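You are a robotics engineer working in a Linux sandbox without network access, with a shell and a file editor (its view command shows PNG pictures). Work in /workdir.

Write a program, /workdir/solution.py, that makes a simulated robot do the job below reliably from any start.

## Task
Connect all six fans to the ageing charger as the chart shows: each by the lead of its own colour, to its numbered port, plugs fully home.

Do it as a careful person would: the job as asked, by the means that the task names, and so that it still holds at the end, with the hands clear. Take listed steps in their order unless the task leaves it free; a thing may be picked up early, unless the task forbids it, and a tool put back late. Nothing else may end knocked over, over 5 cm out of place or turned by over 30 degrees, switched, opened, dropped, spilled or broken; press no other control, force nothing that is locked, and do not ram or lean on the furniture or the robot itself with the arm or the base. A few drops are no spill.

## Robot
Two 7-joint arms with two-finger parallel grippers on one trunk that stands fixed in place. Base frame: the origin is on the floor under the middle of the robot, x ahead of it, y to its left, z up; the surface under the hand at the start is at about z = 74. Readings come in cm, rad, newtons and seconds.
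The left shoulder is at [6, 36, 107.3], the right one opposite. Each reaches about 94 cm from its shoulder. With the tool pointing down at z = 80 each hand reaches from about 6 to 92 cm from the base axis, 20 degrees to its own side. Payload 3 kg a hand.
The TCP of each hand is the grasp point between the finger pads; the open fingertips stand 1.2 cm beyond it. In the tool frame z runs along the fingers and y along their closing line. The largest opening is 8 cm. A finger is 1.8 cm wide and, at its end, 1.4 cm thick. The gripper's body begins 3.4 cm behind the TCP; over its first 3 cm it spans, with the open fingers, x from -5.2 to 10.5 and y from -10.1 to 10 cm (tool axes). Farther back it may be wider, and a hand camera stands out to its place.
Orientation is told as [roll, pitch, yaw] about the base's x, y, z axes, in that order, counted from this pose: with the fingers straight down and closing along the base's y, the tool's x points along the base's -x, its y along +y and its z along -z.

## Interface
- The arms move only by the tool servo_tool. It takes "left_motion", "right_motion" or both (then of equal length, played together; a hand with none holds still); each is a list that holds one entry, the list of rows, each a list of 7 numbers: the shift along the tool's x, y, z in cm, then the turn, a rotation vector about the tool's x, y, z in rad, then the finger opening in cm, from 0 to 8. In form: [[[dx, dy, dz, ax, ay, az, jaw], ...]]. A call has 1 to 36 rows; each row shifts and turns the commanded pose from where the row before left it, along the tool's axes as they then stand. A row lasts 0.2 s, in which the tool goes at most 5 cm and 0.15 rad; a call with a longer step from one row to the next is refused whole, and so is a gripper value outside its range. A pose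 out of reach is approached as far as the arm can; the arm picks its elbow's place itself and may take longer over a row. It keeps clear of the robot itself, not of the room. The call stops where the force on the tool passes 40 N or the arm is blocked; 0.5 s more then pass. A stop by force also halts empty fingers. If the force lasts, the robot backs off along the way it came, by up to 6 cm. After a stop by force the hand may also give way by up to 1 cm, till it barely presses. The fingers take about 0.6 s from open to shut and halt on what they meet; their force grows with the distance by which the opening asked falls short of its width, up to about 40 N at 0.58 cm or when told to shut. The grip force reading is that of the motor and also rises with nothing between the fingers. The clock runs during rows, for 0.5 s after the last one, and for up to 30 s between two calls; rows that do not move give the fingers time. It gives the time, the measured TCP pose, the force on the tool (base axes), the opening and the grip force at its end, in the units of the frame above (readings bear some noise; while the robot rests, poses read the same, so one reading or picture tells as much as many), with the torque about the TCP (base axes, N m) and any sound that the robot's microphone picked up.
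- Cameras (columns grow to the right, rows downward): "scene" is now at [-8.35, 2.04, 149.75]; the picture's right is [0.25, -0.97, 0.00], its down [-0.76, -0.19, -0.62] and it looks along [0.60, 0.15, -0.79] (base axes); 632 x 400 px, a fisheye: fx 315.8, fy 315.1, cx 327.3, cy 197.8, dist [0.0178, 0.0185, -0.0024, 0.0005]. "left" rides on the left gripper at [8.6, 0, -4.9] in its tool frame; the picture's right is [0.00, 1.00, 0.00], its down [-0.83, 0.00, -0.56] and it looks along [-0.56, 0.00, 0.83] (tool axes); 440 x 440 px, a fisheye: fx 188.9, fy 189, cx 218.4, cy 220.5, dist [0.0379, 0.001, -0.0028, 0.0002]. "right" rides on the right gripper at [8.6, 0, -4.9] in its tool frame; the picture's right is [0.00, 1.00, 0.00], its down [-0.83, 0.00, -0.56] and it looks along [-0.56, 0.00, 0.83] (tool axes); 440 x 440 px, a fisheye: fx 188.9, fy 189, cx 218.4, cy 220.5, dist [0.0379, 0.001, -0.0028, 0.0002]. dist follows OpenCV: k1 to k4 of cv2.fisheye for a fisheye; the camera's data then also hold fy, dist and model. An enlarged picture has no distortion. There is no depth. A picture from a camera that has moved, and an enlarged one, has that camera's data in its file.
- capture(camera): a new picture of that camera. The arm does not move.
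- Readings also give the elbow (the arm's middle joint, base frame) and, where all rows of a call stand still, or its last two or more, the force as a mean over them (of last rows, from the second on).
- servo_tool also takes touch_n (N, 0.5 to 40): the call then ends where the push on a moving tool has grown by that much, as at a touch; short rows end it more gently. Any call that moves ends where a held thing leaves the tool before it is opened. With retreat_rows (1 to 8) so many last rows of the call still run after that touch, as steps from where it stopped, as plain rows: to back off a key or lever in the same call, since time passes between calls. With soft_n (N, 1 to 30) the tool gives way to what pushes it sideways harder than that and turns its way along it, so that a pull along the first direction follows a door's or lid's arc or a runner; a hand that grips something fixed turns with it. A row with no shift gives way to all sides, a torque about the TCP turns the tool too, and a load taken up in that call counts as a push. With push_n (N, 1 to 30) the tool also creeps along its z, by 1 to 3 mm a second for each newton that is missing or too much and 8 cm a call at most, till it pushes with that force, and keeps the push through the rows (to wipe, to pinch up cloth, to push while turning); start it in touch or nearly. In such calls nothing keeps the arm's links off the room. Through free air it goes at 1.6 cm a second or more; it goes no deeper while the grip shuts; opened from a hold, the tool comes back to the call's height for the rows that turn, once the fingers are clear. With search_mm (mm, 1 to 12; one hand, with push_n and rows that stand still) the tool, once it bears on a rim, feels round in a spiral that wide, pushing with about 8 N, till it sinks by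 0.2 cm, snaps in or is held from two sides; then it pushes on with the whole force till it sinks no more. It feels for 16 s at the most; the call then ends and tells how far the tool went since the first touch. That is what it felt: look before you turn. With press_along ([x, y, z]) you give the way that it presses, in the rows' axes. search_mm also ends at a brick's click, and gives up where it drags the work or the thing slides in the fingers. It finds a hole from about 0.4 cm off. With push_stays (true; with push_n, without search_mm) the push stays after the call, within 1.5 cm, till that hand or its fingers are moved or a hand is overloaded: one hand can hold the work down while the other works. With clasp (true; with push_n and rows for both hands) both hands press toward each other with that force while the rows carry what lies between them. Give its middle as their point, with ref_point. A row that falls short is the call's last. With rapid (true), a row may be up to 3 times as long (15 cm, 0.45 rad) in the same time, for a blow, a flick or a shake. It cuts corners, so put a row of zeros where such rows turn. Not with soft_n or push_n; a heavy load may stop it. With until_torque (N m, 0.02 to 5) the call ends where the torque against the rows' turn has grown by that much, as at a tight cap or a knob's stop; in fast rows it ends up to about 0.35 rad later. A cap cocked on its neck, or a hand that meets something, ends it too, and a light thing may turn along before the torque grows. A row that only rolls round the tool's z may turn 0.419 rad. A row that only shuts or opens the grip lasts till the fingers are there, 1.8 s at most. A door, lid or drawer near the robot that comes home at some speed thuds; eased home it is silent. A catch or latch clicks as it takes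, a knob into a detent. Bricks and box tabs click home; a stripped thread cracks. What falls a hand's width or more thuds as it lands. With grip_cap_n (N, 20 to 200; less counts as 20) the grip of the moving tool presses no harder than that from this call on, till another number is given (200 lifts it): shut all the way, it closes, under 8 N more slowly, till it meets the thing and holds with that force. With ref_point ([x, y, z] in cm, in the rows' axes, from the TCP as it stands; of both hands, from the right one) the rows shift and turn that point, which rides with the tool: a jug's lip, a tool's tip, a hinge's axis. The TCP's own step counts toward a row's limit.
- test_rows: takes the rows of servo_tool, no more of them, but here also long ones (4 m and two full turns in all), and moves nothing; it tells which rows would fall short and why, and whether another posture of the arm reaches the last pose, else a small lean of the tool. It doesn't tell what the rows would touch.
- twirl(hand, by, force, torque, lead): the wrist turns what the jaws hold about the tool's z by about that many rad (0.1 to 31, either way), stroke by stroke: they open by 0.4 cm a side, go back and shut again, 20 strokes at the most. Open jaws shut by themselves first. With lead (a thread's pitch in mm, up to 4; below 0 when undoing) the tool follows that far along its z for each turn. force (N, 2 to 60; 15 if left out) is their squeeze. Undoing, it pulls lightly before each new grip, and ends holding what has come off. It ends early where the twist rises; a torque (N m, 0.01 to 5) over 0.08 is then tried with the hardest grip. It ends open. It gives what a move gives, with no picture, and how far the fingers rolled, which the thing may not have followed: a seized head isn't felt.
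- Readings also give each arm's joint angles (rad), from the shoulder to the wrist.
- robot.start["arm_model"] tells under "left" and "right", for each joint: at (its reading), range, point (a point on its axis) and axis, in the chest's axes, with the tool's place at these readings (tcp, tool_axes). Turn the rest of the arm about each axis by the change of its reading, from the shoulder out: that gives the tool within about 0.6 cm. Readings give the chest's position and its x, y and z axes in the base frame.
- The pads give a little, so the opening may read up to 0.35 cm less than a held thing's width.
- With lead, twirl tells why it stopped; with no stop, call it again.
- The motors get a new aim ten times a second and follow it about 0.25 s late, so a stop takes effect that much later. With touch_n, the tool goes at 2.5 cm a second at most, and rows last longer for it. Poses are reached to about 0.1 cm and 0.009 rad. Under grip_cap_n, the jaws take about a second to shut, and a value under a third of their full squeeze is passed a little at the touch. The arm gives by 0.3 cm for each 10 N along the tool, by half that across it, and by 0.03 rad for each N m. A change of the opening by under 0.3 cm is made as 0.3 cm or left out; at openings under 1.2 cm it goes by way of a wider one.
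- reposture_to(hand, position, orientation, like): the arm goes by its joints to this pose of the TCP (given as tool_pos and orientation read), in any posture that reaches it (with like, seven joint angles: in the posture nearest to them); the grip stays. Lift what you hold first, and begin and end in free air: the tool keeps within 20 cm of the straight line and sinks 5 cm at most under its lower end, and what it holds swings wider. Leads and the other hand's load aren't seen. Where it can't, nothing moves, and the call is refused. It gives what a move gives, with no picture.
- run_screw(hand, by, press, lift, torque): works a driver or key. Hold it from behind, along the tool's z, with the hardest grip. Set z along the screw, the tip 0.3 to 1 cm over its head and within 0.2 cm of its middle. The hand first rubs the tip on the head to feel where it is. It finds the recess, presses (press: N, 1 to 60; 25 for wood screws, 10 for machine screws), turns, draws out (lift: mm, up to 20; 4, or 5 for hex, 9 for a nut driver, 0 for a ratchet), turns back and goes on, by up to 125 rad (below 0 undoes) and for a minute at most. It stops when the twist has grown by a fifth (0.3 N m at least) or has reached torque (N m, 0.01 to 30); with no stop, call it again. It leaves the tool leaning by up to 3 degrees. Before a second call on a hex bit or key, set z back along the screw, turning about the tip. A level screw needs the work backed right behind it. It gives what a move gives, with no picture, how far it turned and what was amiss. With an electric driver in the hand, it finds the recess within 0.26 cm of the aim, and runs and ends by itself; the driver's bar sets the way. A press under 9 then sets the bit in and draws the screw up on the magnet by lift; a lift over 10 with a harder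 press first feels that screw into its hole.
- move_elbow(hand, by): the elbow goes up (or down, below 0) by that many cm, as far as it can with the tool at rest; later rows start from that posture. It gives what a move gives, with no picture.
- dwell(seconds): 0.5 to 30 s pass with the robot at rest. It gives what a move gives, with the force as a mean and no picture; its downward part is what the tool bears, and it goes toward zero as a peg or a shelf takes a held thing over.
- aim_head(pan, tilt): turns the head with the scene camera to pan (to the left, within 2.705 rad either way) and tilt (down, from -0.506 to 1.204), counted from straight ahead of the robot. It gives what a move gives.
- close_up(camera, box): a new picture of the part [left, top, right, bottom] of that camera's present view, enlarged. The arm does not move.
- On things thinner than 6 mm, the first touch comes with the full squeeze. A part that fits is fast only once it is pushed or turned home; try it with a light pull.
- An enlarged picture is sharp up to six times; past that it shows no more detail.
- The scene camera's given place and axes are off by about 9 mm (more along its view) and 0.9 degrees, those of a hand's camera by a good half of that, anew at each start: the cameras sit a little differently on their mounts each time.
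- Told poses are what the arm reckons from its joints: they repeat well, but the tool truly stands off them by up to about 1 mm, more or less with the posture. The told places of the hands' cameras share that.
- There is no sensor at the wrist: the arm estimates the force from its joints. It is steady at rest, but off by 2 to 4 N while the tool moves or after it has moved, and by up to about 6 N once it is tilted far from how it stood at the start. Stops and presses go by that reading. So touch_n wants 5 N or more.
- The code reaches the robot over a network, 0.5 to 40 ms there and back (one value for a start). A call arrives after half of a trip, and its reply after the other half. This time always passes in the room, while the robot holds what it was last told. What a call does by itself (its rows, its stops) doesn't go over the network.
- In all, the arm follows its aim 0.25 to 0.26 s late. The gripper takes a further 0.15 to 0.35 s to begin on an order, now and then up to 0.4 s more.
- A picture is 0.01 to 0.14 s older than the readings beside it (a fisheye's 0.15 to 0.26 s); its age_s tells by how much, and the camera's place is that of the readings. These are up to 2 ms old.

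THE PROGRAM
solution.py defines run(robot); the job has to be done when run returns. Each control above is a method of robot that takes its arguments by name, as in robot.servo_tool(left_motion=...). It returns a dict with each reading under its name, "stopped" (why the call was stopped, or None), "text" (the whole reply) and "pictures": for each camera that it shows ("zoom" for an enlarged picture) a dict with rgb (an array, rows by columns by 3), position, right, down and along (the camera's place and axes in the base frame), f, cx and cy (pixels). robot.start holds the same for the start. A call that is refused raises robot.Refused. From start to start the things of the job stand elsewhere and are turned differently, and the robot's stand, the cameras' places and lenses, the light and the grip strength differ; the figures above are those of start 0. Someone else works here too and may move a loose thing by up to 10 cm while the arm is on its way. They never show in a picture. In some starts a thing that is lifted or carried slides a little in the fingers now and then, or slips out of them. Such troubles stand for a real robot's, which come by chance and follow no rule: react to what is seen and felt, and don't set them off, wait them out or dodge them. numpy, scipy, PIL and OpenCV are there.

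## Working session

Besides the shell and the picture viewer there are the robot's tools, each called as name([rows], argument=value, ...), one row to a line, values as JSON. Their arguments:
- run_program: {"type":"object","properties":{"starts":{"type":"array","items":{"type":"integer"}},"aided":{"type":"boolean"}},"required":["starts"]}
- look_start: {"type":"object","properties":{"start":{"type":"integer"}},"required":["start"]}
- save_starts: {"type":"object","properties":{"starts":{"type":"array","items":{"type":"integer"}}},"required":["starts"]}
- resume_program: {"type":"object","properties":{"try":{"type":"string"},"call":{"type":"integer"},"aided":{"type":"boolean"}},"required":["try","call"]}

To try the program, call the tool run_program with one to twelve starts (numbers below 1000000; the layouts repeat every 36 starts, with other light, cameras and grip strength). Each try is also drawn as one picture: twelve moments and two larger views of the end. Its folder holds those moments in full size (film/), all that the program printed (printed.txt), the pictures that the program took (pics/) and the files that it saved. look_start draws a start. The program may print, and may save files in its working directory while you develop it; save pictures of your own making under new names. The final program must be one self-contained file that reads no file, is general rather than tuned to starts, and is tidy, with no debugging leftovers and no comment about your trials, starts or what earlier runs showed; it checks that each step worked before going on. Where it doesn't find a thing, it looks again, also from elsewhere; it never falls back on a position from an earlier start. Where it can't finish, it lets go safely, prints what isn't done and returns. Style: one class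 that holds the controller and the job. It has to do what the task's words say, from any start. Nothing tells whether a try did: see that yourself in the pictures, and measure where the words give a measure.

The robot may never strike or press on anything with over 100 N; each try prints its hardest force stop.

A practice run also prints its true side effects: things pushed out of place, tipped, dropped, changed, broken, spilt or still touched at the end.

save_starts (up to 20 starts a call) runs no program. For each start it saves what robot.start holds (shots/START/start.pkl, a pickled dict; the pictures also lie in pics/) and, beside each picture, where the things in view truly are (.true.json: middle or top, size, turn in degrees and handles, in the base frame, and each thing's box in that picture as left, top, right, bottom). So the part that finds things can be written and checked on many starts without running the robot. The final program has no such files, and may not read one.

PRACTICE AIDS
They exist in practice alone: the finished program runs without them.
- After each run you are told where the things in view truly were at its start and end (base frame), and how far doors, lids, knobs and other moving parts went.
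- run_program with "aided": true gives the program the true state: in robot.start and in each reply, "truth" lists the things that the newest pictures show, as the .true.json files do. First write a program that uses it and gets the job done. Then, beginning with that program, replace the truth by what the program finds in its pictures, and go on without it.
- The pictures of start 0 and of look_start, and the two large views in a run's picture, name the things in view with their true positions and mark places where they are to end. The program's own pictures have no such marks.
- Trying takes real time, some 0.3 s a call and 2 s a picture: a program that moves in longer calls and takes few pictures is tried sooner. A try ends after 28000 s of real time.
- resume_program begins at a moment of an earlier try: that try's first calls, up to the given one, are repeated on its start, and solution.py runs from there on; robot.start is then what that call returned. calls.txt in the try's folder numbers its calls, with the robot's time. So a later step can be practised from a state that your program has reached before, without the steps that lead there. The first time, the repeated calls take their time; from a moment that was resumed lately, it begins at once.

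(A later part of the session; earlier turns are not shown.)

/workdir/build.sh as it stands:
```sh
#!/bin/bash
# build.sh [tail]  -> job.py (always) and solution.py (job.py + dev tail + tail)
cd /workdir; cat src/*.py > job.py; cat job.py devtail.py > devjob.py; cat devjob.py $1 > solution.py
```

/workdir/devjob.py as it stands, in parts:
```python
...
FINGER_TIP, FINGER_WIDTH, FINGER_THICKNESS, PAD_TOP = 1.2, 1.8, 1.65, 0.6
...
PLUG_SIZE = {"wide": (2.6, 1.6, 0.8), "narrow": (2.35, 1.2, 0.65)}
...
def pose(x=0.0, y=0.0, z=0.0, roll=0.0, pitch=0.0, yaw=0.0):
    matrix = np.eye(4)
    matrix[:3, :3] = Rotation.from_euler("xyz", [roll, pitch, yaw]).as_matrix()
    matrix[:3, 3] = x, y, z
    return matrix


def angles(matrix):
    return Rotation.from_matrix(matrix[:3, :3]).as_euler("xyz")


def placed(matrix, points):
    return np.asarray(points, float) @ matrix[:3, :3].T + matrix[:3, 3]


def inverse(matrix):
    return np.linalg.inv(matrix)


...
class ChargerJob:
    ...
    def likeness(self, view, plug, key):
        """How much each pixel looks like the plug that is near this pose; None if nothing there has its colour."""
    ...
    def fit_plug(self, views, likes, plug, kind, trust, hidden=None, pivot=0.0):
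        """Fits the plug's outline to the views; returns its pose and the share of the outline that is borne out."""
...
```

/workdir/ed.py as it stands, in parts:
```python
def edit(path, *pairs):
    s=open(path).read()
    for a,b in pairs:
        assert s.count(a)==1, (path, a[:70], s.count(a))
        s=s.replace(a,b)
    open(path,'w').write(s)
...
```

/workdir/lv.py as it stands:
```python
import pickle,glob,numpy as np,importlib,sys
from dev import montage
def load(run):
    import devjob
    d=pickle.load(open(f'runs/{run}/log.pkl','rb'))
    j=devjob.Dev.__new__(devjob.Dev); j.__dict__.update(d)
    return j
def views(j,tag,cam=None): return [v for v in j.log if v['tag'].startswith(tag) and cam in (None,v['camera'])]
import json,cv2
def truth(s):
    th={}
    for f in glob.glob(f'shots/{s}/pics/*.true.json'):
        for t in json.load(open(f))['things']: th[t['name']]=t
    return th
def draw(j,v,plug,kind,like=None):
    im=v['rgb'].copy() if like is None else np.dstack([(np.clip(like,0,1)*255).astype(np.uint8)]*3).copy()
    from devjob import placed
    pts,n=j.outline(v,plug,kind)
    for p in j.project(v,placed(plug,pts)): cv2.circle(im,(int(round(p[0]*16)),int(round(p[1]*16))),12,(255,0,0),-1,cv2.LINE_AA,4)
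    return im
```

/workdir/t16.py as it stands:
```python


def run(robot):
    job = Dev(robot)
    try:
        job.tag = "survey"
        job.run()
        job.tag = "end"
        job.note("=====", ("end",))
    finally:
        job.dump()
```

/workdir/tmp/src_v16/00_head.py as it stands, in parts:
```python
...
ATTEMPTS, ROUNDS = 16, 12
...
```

View /workdir/tmp/m.png

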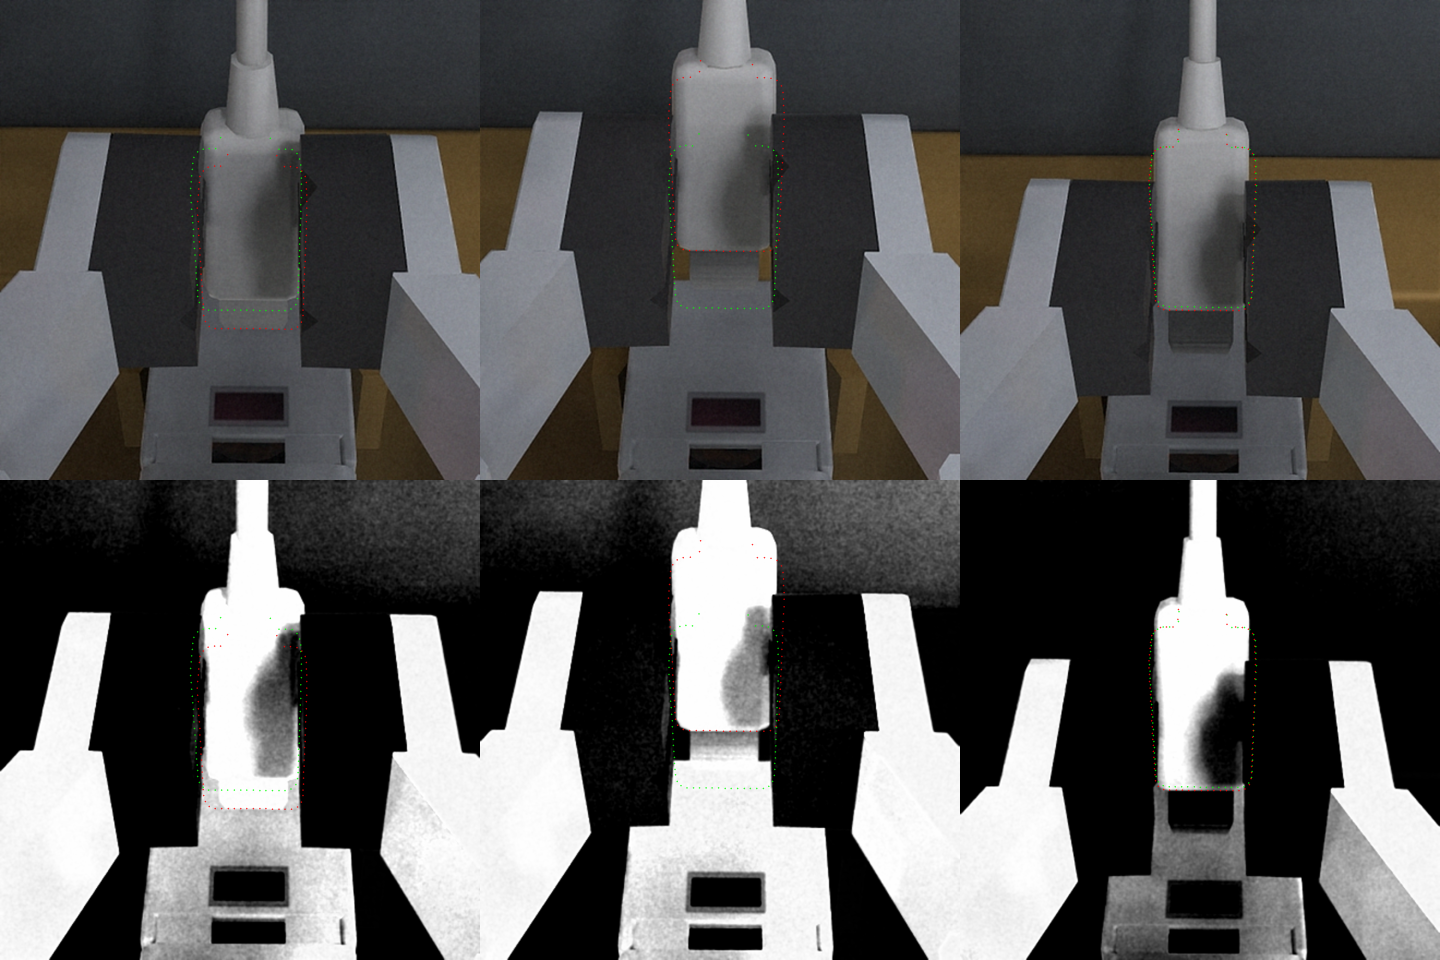

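```bash
cd /workdir; sed -n '/def look_over/,$p' src/30_find.py; grep -n "ATTEMPTS" src/*.py | cut -c1-160
```

```text
    def look_over(self, hand):
        """Views of the table on the hand's side, from high up."""
        self.use(hand)
        self.hover(hand, placed(self.bench, [-17, 17 * SIDE[hand], 30]))
        patches = [self.box(self.bench, [-31, -15, 0], np.add(y, [-15, 0, 15]) * SIDE[hand], [0]) for y in (3, 30)]
        return [self.read_table(self.close_up(hand, patch)) for patch in patches]

    def map_leads(self, views):
        xs, ys = np.arange(-32, 0, 0.15), np.arange(-48, 48, 0.15)
        for colour in filter(self.loose_ends, COLOURS):
            self.plugs.update(self.spot_plugs(views, colour, self.loose_ends(colour), xs, ys))

    def look_at(self, hand, plug, offset, half, scale=1.0):
        """A close view of the table round a plug, from an offset along and across it."""
        spot = pose(*plug[:2, 3], TABLE_Z, yaw=np.clip(angles(plug)[2], -0.6, 0.6))
        self.hover(hand, placed(spot, np.multiply([*offset, 15], scale)))
        middle, span = pose(*placed(levelled(plug, 0.5), [-1.5, 0, 0])), [-half * scale, half * scale]
        return self.read_table(self.close_up(hand, self.box(middle, span, span, [0])))

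    def look_round(self, hand, plug, scale=1.0):
        offsets = (-2, 0), (-8, 7.5), (-8, -7.5)
        return [self.look_at(hand, plug, offset, 5.3 * scale ** 0.5, scale) for offset in offsets]

    def spot_near(self, view, key, half):
        middle = self.on_bench(self.plugs[key][:3, 3])
        span = np.arange(-half, half, 0.1 if half < 8 else 0.15)
        found = self.spot_plugs([view], key[0], self.loose_ends(key[0]), middle[0] + span, middle[1] + span)
        self.plugs.update(found)
        return key in found

    def home_in(self, key, scale):
        """Follows a plug with the camera, from the side where it is hidden; returns whether it is where expected."""
        for aside in (4, -4, 0):
            hand, expected = self.choose_hand(key), self.plugs[key]
            self.use(hand)
            seen = (self.spot_near(self.look_at(hand, expected, (-2, 0), 7, scale), key, 7.5)
                    or self.spot_near(self.look_at(hand, expected, (-3.5, aside), 12, 1.3), key, 16))
            self.note("home in", seen, self.on_bench(self.plugs[key][:3, 3]))
            if seen and np.linalg.norm((self.plugs[key] - expected)[:2, 3]) < 2.5:
                return True
        return False

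    def inspect(self, key):
        """Looks at a plug from three places, from farther off if it was missed or could not be taken before.

        Returns which end of its lead it proves to be, and the views (None if it isn't there).
        """
        misses = self.attempts[key] if self.unable.get(key) else len(self.missed[key])
        scale = (1.0, 1.45, 1.2, 1.7)[misses % 4]
        if self.home_in(key, scale):
            rough, twin = self.plugs[key], self.other_end(key)
            views = self.look_round(self.active, rough, scale)
            self.plugs[key], share = self.fit_lying(views, rough, key)
            if share < 0.75 and twin not in self.seated and (fit := self.fit_lying(views, rough, twin))[1] > 0.88:
                del self.plugs[key]
                key, (self.plugs[twin], share) = twin, fit
            self.note("inspect", key, self.active, share, self.on_bench(self.plugs[key][:3, 3]), angles(self.plugs[key]))
            if share > 0.45:
                self.missed[key].clear()
                return key, views
        self.missed[key].append(self.plugs.pop(key)[:3, 3])
        return key, None
src/00_head.py:63:ATTEMPTS, ROUNDS = 16, 12
src/70_job.py:32:        keys = frozenset(key for key in self.plugs if self.attempts[key] < ATTEMPTS)
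src/70_job.py:134:                if any(self.attempts[key] < ATTEMPTS for key in self.unfinished()):
```

```bash
cd /workdir; cat > tmp/h2.py <<'E'
from lv import *
from devjob import *
import glob,sys
for d in sorted(glob.glob('runs/08[15]_start*')):
    if not any(float(l.split()[3])<0.85 for l in open(d+'/notes.txt') if l.split()[2:3]==['held']): continue
    j=load(d[5:]); j.note=lambda *a:None
    notes={int(l.split()[1][1:]):float(l.split()[3]) for l in open(d+'/notes.txt') if l.split()[2:3]==['held']}
    for view in j.log:
        if 'fit' not in view or notes.get(view['call'],1)>=0.85: continue
        key,held=view['key'],view['held']; kind=key[1]; fingers,gap=view['hand'],view['width']
        def hidden(points):
            rays = view["pose"][:3, 3] + (points - view["pose"][:3, 3]) * np.linspace(0.6, 1, 60)[:, None, None]
            x, y, z = np.moveaxis(placed(inverse(fingers), rays), -1, 0)
            return ((np.abs(x) < 1.0) & (z > -1.3) & (np.abs(y) - gap / 2 > np.where(z < PAD_TOP, -0.1, 0.7))).any(0)
        print(d[5:],view['call'],key,notes[view['call']],'gap',gap,view['fit'][:3,3].round(2),angles(view['fit']).round(2))
        for slide,pitch in [(s,p) for p in (0.15,0.3,0.45,-0.15,-0.3) for s in (0,-0.5,-1)]:
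            guess, overlap = fingers @ held @ pose(x=slide,pitch=pitch), j.overlap(kind, held) - slide
            like=j.likeness(view,guess,key)
            if like is None: continue
            roll = 0.01 if gap < PLUG_SIZE[kind][1] - 0.05 else 0.1
            trust = [0.15, 0.05, 0.15, roll, 0.1, np.interp(overlap, [0.5, 1], [0.06, 0.005])]
            plug, share = j.fit_plug([view], [like], guess, kind, trust, hidden, (overlap - PLUG_SIZE[kind][0]) / 2)
            p=inverse(fingers)@plug
            if share>max(0.7,notes[view['call']]+0.1): print('     ',slide,pitch,round(share,2),p[:3,3].round(2),angles(p).round(2))
E
./build.sh t16.py; cp final.py solution.py; time PYTHONPATH=$PYTHONPATH:. python3 tmp/h2.py
```

```text
081_start2112 78 ('white', 'narrow') 0.25 gap 1.08 [ 0.83  0.   -0.98] [0. 0. 0.]Traceback (most recent call last):
  File "/workdir/tmp/h2.py", line 22, in <module>
    plug, share = j.fit_plug([view], [like], guess, kind, trust, hidden, (overlap - PLUG_SIZE[kind][0]) / 2)
                  ~~~~~~~~~~^^^^^^^^^^^^^^^^^^^^^^^^^^^^^^^^^^^^^^^^^^^^^^^^^^^^^^^^^^^^^^^^^^^^^^^^^^^^^^^^
  File "/workdir/devjob.py", line 792, in fit_plug
    found = [self.edges(view, like, moved(values), kind, reach, hidden) for view, like in zip(views, likes)]
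             ~~~~~~~~~~^^^^^^^^^^^^^^^^^^^^^^^^^^^^^^^^^^^^^^^^^^^^^^^^
  File "/workdir/devjob.py", line 762, in edges
    shown = ~hidden(placed(plug, points)) if hidden else np.ones(len(points), bool)
                    ~~~~~~^^^^^^^^^^^^^^
  File "/workdir/devjob.py", line 78, in placed
    return np.asarray(points, float) @ matrix[:3, :3].T + matrix[:3, 3]
           ~~~~~~~~~~~~~~~~~~~~~~~~~~^~~~~~~~~~~~~~~~~~
ValueError: matmul: Input operand 1 has a mismatch in its core dimension 0, with gufunc signature (n?,k),(k,m?)->(n?,m?) (size 3 is different from 0)

real	0m0.858s
user	0m0.819s
sys	0m0.099s
```

```bash
cd /workdir; sed -n '/def outline/,/def likeness/p' src/40_fit.py; sed -i 's/^            plug, share = j.fit_plug(\(.*\))$/            try: plug, share = j.fit_plug(\1)\n            except ValueError: print("empty",slide,pitch,j.hand_pose, fingers[:3,3], view["pose"][:3,3]); continue/' tmp/h2.py; time PYTHONPATH=$PYTHONPATH:. python3 tmp/h2.py | cut -c1-200 | head -90
```

```text
    def outline(self, view, plug, kind):
        """Points of the plug, in its own axes, that lie on its outline in a view, and the outline's normals."""
        shells = self.shells(kind)
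        pixels = [self.project(view, placed(plug, shell)).astype(np.float32) for shell in shells]
        hulls = [cv2.convexHull(spots, returnPoints=False)[:, 0] for spots in pixels]
        points, normals = [], []
        for part, count in ((0, 80), (1, 24)):
            ring = np.append(hulls[part], hulls[part][0])
            others = [pixels[other][hulls[other]] for other in range(len(shells)) if other != part]
            edges = np.diff(pixels[part][ring], axis=0)
            run = np.append(0, np.cumsum(np.linalg.norm(edges, axis=1)))
            for at in np.linspace(0, run[-1], count, endpoint=False):
                point = [np.interp(at, run, axis) for axis in shells[part][ring].T]
                spot = tuple(float(np.interp(at, run, axis)) for axis in pixels[part][ring].T)
                if all(cv2.pointPolygonTest(other, spot, True) < -3 for other in others):
                    edge = edges[np.searchsorted(run, at, "right") - 1]
                    points.append(point)
                    normals.append(np.array([edge[1], -edge[0]]) / np.linalg.norm(edge))
        return np.array(points), np.array(normals)

    def likeness(self, view, plug, key):
081_start2112 78 ('white', 'narrow') 0.25 gap 1.08 [ 0.83  0.   -0.98] [0. 0. 0.]
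empty -1 0.3 <bound method ChargerJob.hand_pose of <devjob.Dev object at 0x7fb72c8a3cb0>> [ 58.255 -24.535  79.956] [ 48.831 -24.593  84.868]
empty 0 0.45 <bound method ChargerJob.hand_pose of <devjob.Dev object at 0x7fb72c8a3cb0>> [ 58.255 -24.535  79.956] [ 48.831 -24.593  84.868]Traceback (most recent call last):
  File "/workdir/tmp/h2.py", line 22, in <module>
    try: plug, share = j.fit_plug([view], [like], guess, kind, trust, hidden, (overlap - PLUG_SIZE[kind][0]) / 2)
                       ~~~~~~~~~~^^^^^^^^^^^^^^^^^^^^^^^^^^^^^^^^^^^^^^^^^^^^^^^^^^^^^^^^^^^^^^^^^^^^^^^^^^^^^^^^
  File "/workdir/devjob.py", line 792, in fit_plug
    found = [self.edges(view, like, moved(values), kind, reach, hidden) for view, like in zip(views, likes)]
             ~~~~~~~~~~^^^^^^^^^^^^^^^^^^^^^^^^^^^^^^^^^^^^^^^^^^^^^^^^
  File "/workdir/devjob.py", line 768, in edges
    colours = self.sample(view["rgb"].astype(np.float32), lines)
  File "/workdir/devjob.py", line 307, in sample
    values = cv2.remap(image, flat[..., 0], flat[..., 1], cv2.INTER_LINEAR, borderValue=(outside,) * 3)
cv2.error: OpenCV(4.12.0) /io/opencv/modules/imgproc/src/imgwarp.cpp:1703: error: (-215:Assertion failed) !_map1.empty() in function 'remap'


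real	0m0.659s
user	0m0.811s
sys	0m0.056s
```

```bash
cd /workdir; sed -i 's/except ValueError: print.*/except Exception: continue/' tmp/h2.py; time PYTHONPATH=$PYTHONPATH:. python3 tmp/h2.py | cut -c1-200 | head -120
```

```text
081_start2112 78 ('white', 'narrow') 0.25 gap 1.08 [ 0.83  0.   -0.98] [0. 0. 0.]
      0 -0.3 0.85 [ 0.81  0.01 -0.64] [-0.   -0.55 -0.  ]
081_start2237 185 ('white', 'narrow') 0.833 gap 1.11 [ 0.78  0.04 -0.94] [-0.   -0.02 -0.  ]
081_start2278 78 ('white', 'narrow') 0.737 gap 1.09 [ 1.98 -0.04 -0.89] [-0.   -0.05 -0.02]
      0 -0.15 0.9 [ 1.15  0.06 -0.81] [ 0.   -0.37 -0.  ]
      -0.5 -0.15 0.9 [ 0.87  0.06 -0.65] [-0.   -0.32 -0.  ]
      0 -0.3 0.85 [ 1.24  0.05 -0.85] [ 0.   -0.39 -0.01]
      -0.5 -0.3 0.9 [ 0.93  0.06 -0.68] [ 0.   -0.34 -0.  ]
081_start2327 76 ('white', 'narrow') 0.474 gap 1.08 [ 0.72 -0.03 -0.93] [ 0.   -0.02  0.  ]
081_start2352 167 ('white', 'narrow') 0.824 gap 1.06 [ 0.84  0.08 -0.86] [ 0.   -0.02 -0.  ]
081_start2385 49 ('pink', 'narrow') 0.826 gap 1.1 [ 0.83  0.08 -0.87] [ 0.   -0.01 -0.  ]
      0 -0.15 1.0 [ 0.85  0.09 -0.91] [ 0.   -0.04 -0.  ]
      0 -0.3 0.95 [ 0.92  0.08 -0.96] [ 0.   -0.05 -0.  ]
081_start2385 177 ('white', 'narrow') 0.789 gap 1.1 [ 0.76  0.1  -0.92] [ 0.   -0.01 -0.  ]
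      -0.5 -0.15 0.89 [ 0.51  0.11 -0.77] [ 0.    0.01 -0.  ]
085_start2964 76 ('white', 'narrow') 0.842 gap 1.1 [ 0.88  0.07 -0.86] [-0.    0.01 -0.  ]
      0 -0.3 0.95 [ 0.89  0.08 -0.91] [ 0.   -0.04 -0.  ]
085_start3075 547 ('yellow', 'narrow') 0.742 gap 1.24 [ 1.29 -0.02 -0.86] [-0.42  0.06  0.  ]
085_start3149 49 ('white', 'narrow') 0.842 gap 1.1 [ 0.78  0.   -0.86] [ 0.   -0.03 -0.  ]
085_start3223 80 ('white', 'narrow') 0.611 gap 1.05 [ 1.12  0.06 -0.9 ] [-0.   -0.03 -0.  ]
      -0.5 -0.15 0.9 [ 0.32  0.06 -0.78] [ 0.   -0.45 -0.  ]
      0 -0.3 0.9 [ 0.58  0.05 -0.96] [ 0.   -0.52 -0.  ]
      -0.5 -0.3 0.9 [ 0.4   0.06 -0.84] [ 0.   -0.47 -0.  ]
      -1 -0.3 0.9 [ 0.13  0.05 -0.65] [-0.  -0.4 -0. ]
085_start3223 92 ('white', 'narrow') 0.591 gap 1.05 [ 0.06  0.1  -0.99] [ 0.   -0.02 -0.  ]
      -0.5 0.15 0.88 [ 0.55  0.08 -1.07] [ 0.   0.2 -0. ]
      0 0.3 1.0 [ 1.    0.06 -1.12] [ 0.   0.4 -0. ]
      -0.5 0.3 0.93 [ 0.59  0.07 -0.98] [ 0.    0.31 -0.  ]
      -1 0.3 0.76 [ 0.18  0.07 -0.83] [ 0.    0.22 -0.  ]
      -0.5 0.45 1.0 [ 0.64  0.08 -0.89] [ 0.    0.41 -0.  ]
      -1 0.45 1.0 [ 0.24  0.09 -0.75] [ 0.    0.32 -0.  ]
      -1 -0.15 1.0 [ 0.16  0.07 -1.26] [ 0.   -0.29 -0.  ]
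      -1 -0.3 1.0 [ 0.22  0.06 -1.31] [ 0.   -0.31 -0.  ]
085_start3223 100 ('white', 'narrow') 0.591 gap 1.05 [ 0.06  0.09 -0.97] [ 0.   -0.04 -0.  ]
      0 0.3 0.74 [ 0.1   0.14 -0.85] [ 0.   0.1 -0. ]
      0 -0.15 0.94 [ 0.15  0.07 -1.24] [ 0.   -0.34 -0.  ]
      -0.5 -0.15 0.82 [-0.09  0.1  -1.06] [ 0.   -0.29 -0.  ]
      0 -0.3 1.0 [ 0.21  0.07 -1.3 ] [ 0.   -0.38 -0.  ]
      -0.5 -0.3 0.82 [-0.01  0.08 -1.13] [ 0.   -0.32 -0.  ]
085_start3297 362 ('white', 'narrow') 0.6 gap 1.1 [ 1.69  0.   -0.72] [-0.   -0.06  0.  ]
085_start3297 373 ('white', 'narrow') 0.25 gap 1.1 [ 1.69  0.   -0.72] [-0.   -0.06  0.  ]
085_start3297 384 ('white', 'narrow') 0.25 gap 1.1 [ 1.69  0.   -0.72] [-0.   -0.06  0.  ]
085_start3297 415 ('white', 'narrow') 0.81 gap 1.13 [ 1.62 -0.01 -0.92] [ 0.    0.02 -0.01]
      0 0.3 1.0 [ 1.61 -0.01 -0.72] [-0.    0.21 -0.01]
085_start3371 158 ('white', 'narrow') 0.25 gap 1.12 [ 0.76  0.   -0.92] [ 0. -0.  0.]
      0 -0.3 0.81 [ 0.75  0.01 -0.61] [-0.   -0.56  0.  ]
085_start3371 185 ('white', 'wide') 0.484 gap 1.52 [ 1.77 -0.01 -0.67] [ 0.   -0.1  -0.01]
      0 -0.15 0.81 [ 1.13 -0.   -0.62] [-0.   -0.33  0.  ]
      -0.5 -0.15 0.76 [ 0.82 -0.01 -0.45] [-0.   -0.27  0.  ]
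      0 -0.3 0.78 [ 1.23  0.   -0.67] [-0.   -0.35  0.  ]
real	0m12.276s
user	0m11.005s
sys	0m0.633s
```

```bash
cd /workdir; cat > tmp/e10.py <<'E'
from ed import edit
edit('src/00_head.py', ('ATTEMPTS, ROUNDS = 16, 12', 'ATTEMPTS, ROUNDS = 28, 14'))
edit('src/30_find.py',
 ('            if share > 0.45:\n', '            if share > np.interp(len(self.missed[key]), [1, 4], [0.45, 0.3]):\n'),
 ('''        Returns which end of its lead it proves to be, and the views (None if it isn't there).
''', '''        After several misses a half-hidden plug will do. Returns which end of its lead it proves to be, and the views
        (None if it isn't there).
'''))
E
PYTHONPATH=$PYTHONPATH:. python3 tmp/e10.py && python3 mkfinal.py && cp final.py solution.py && cp final.py tmp/final_v17.py && rm -rf tmp/src_v17 && cp -r src tmp/src_v17; diff tmp/final_v15.py solution.py
```

```text
const MORPH_CLOSE
const TCP
const INTER_LINEAR
const INTER_AREA
const TM_CCORR
1510 lines; longest 120 ; over 130: 0
63c63
< ATTEMPTS, ROUNDS = 16, 12
---
> ATTEMPTS, ROUNDS = 28, 14
680c680,681
<         Returns which end of its lead it proves to be, and the views (None if it isn't there).
---
>         After several misses a half-hidden plug will do. Returns which end of its lead it proves to be, and the views
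>         (None if it isn't there).
691c692
<             if share > 0.45:
---
>             if share > np.interp(len(self.missed[key]), [1, 4], [0.45, 0.3]):
1310c1311
<     def press_home(self, hand, key, plug):
---
>     def press_home(self, key, hand, plug, firmly):
1318c1319
<             self.press_back(hand, key, self.seat_error(key, plug)[0] > 0.05)
---
>             self.press_back(hand, key, firmly)
1341c1342
<         """Looks at the plugs in a group of ports and marks those that need a press; returns those it doesn't see."""
---
>         """Marks the plugs of a group that stand askew or prouder than the deepest; returns those it doesn't see."""
1345c1346
<         views, unseen = [], []
---
>         views = []
1349,1353c1350,1352
<         for key in keys:
<             plug = self.fit_seated(views, key)
<             if plug is None:
<                 unseen.append(key)
<                 continue
---
>         seen = {key: plug for key in keys if (plug := self.fit_seated(views, key)) is not None}
>         deepest = np.clip(min((self.seat_error(*item)[0] for item in seen.items()), default=0), -0.08, -0.02)
>         for key, plug in seen.items():
1355,1357c1354,1356
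<             if out > 0.05 + 0.04 * min(self.presses[key], 2) or askew > 0.08 + 0.04 * self.presses[key]:
<                 self.slack[key] = hand, plug
<         return unseen
---
>             if out - deepest > 0.065 + 0.04 * min(self.presses[key], 3) or askew > 0.06 + 0.04 * self.presses[key]:
>                 self.slack[key] = hand, plug, out - deepest > 0.09
>         return [key for key in keys if key not in seen]
1468,1469c1467,1468
<         for key, (hand, plug) in self.slack.items():
<             self.press_home(hand, key, plug)
---
>         for key, fault in self.slack.items():
>             self.press_home(key, *fault)
```

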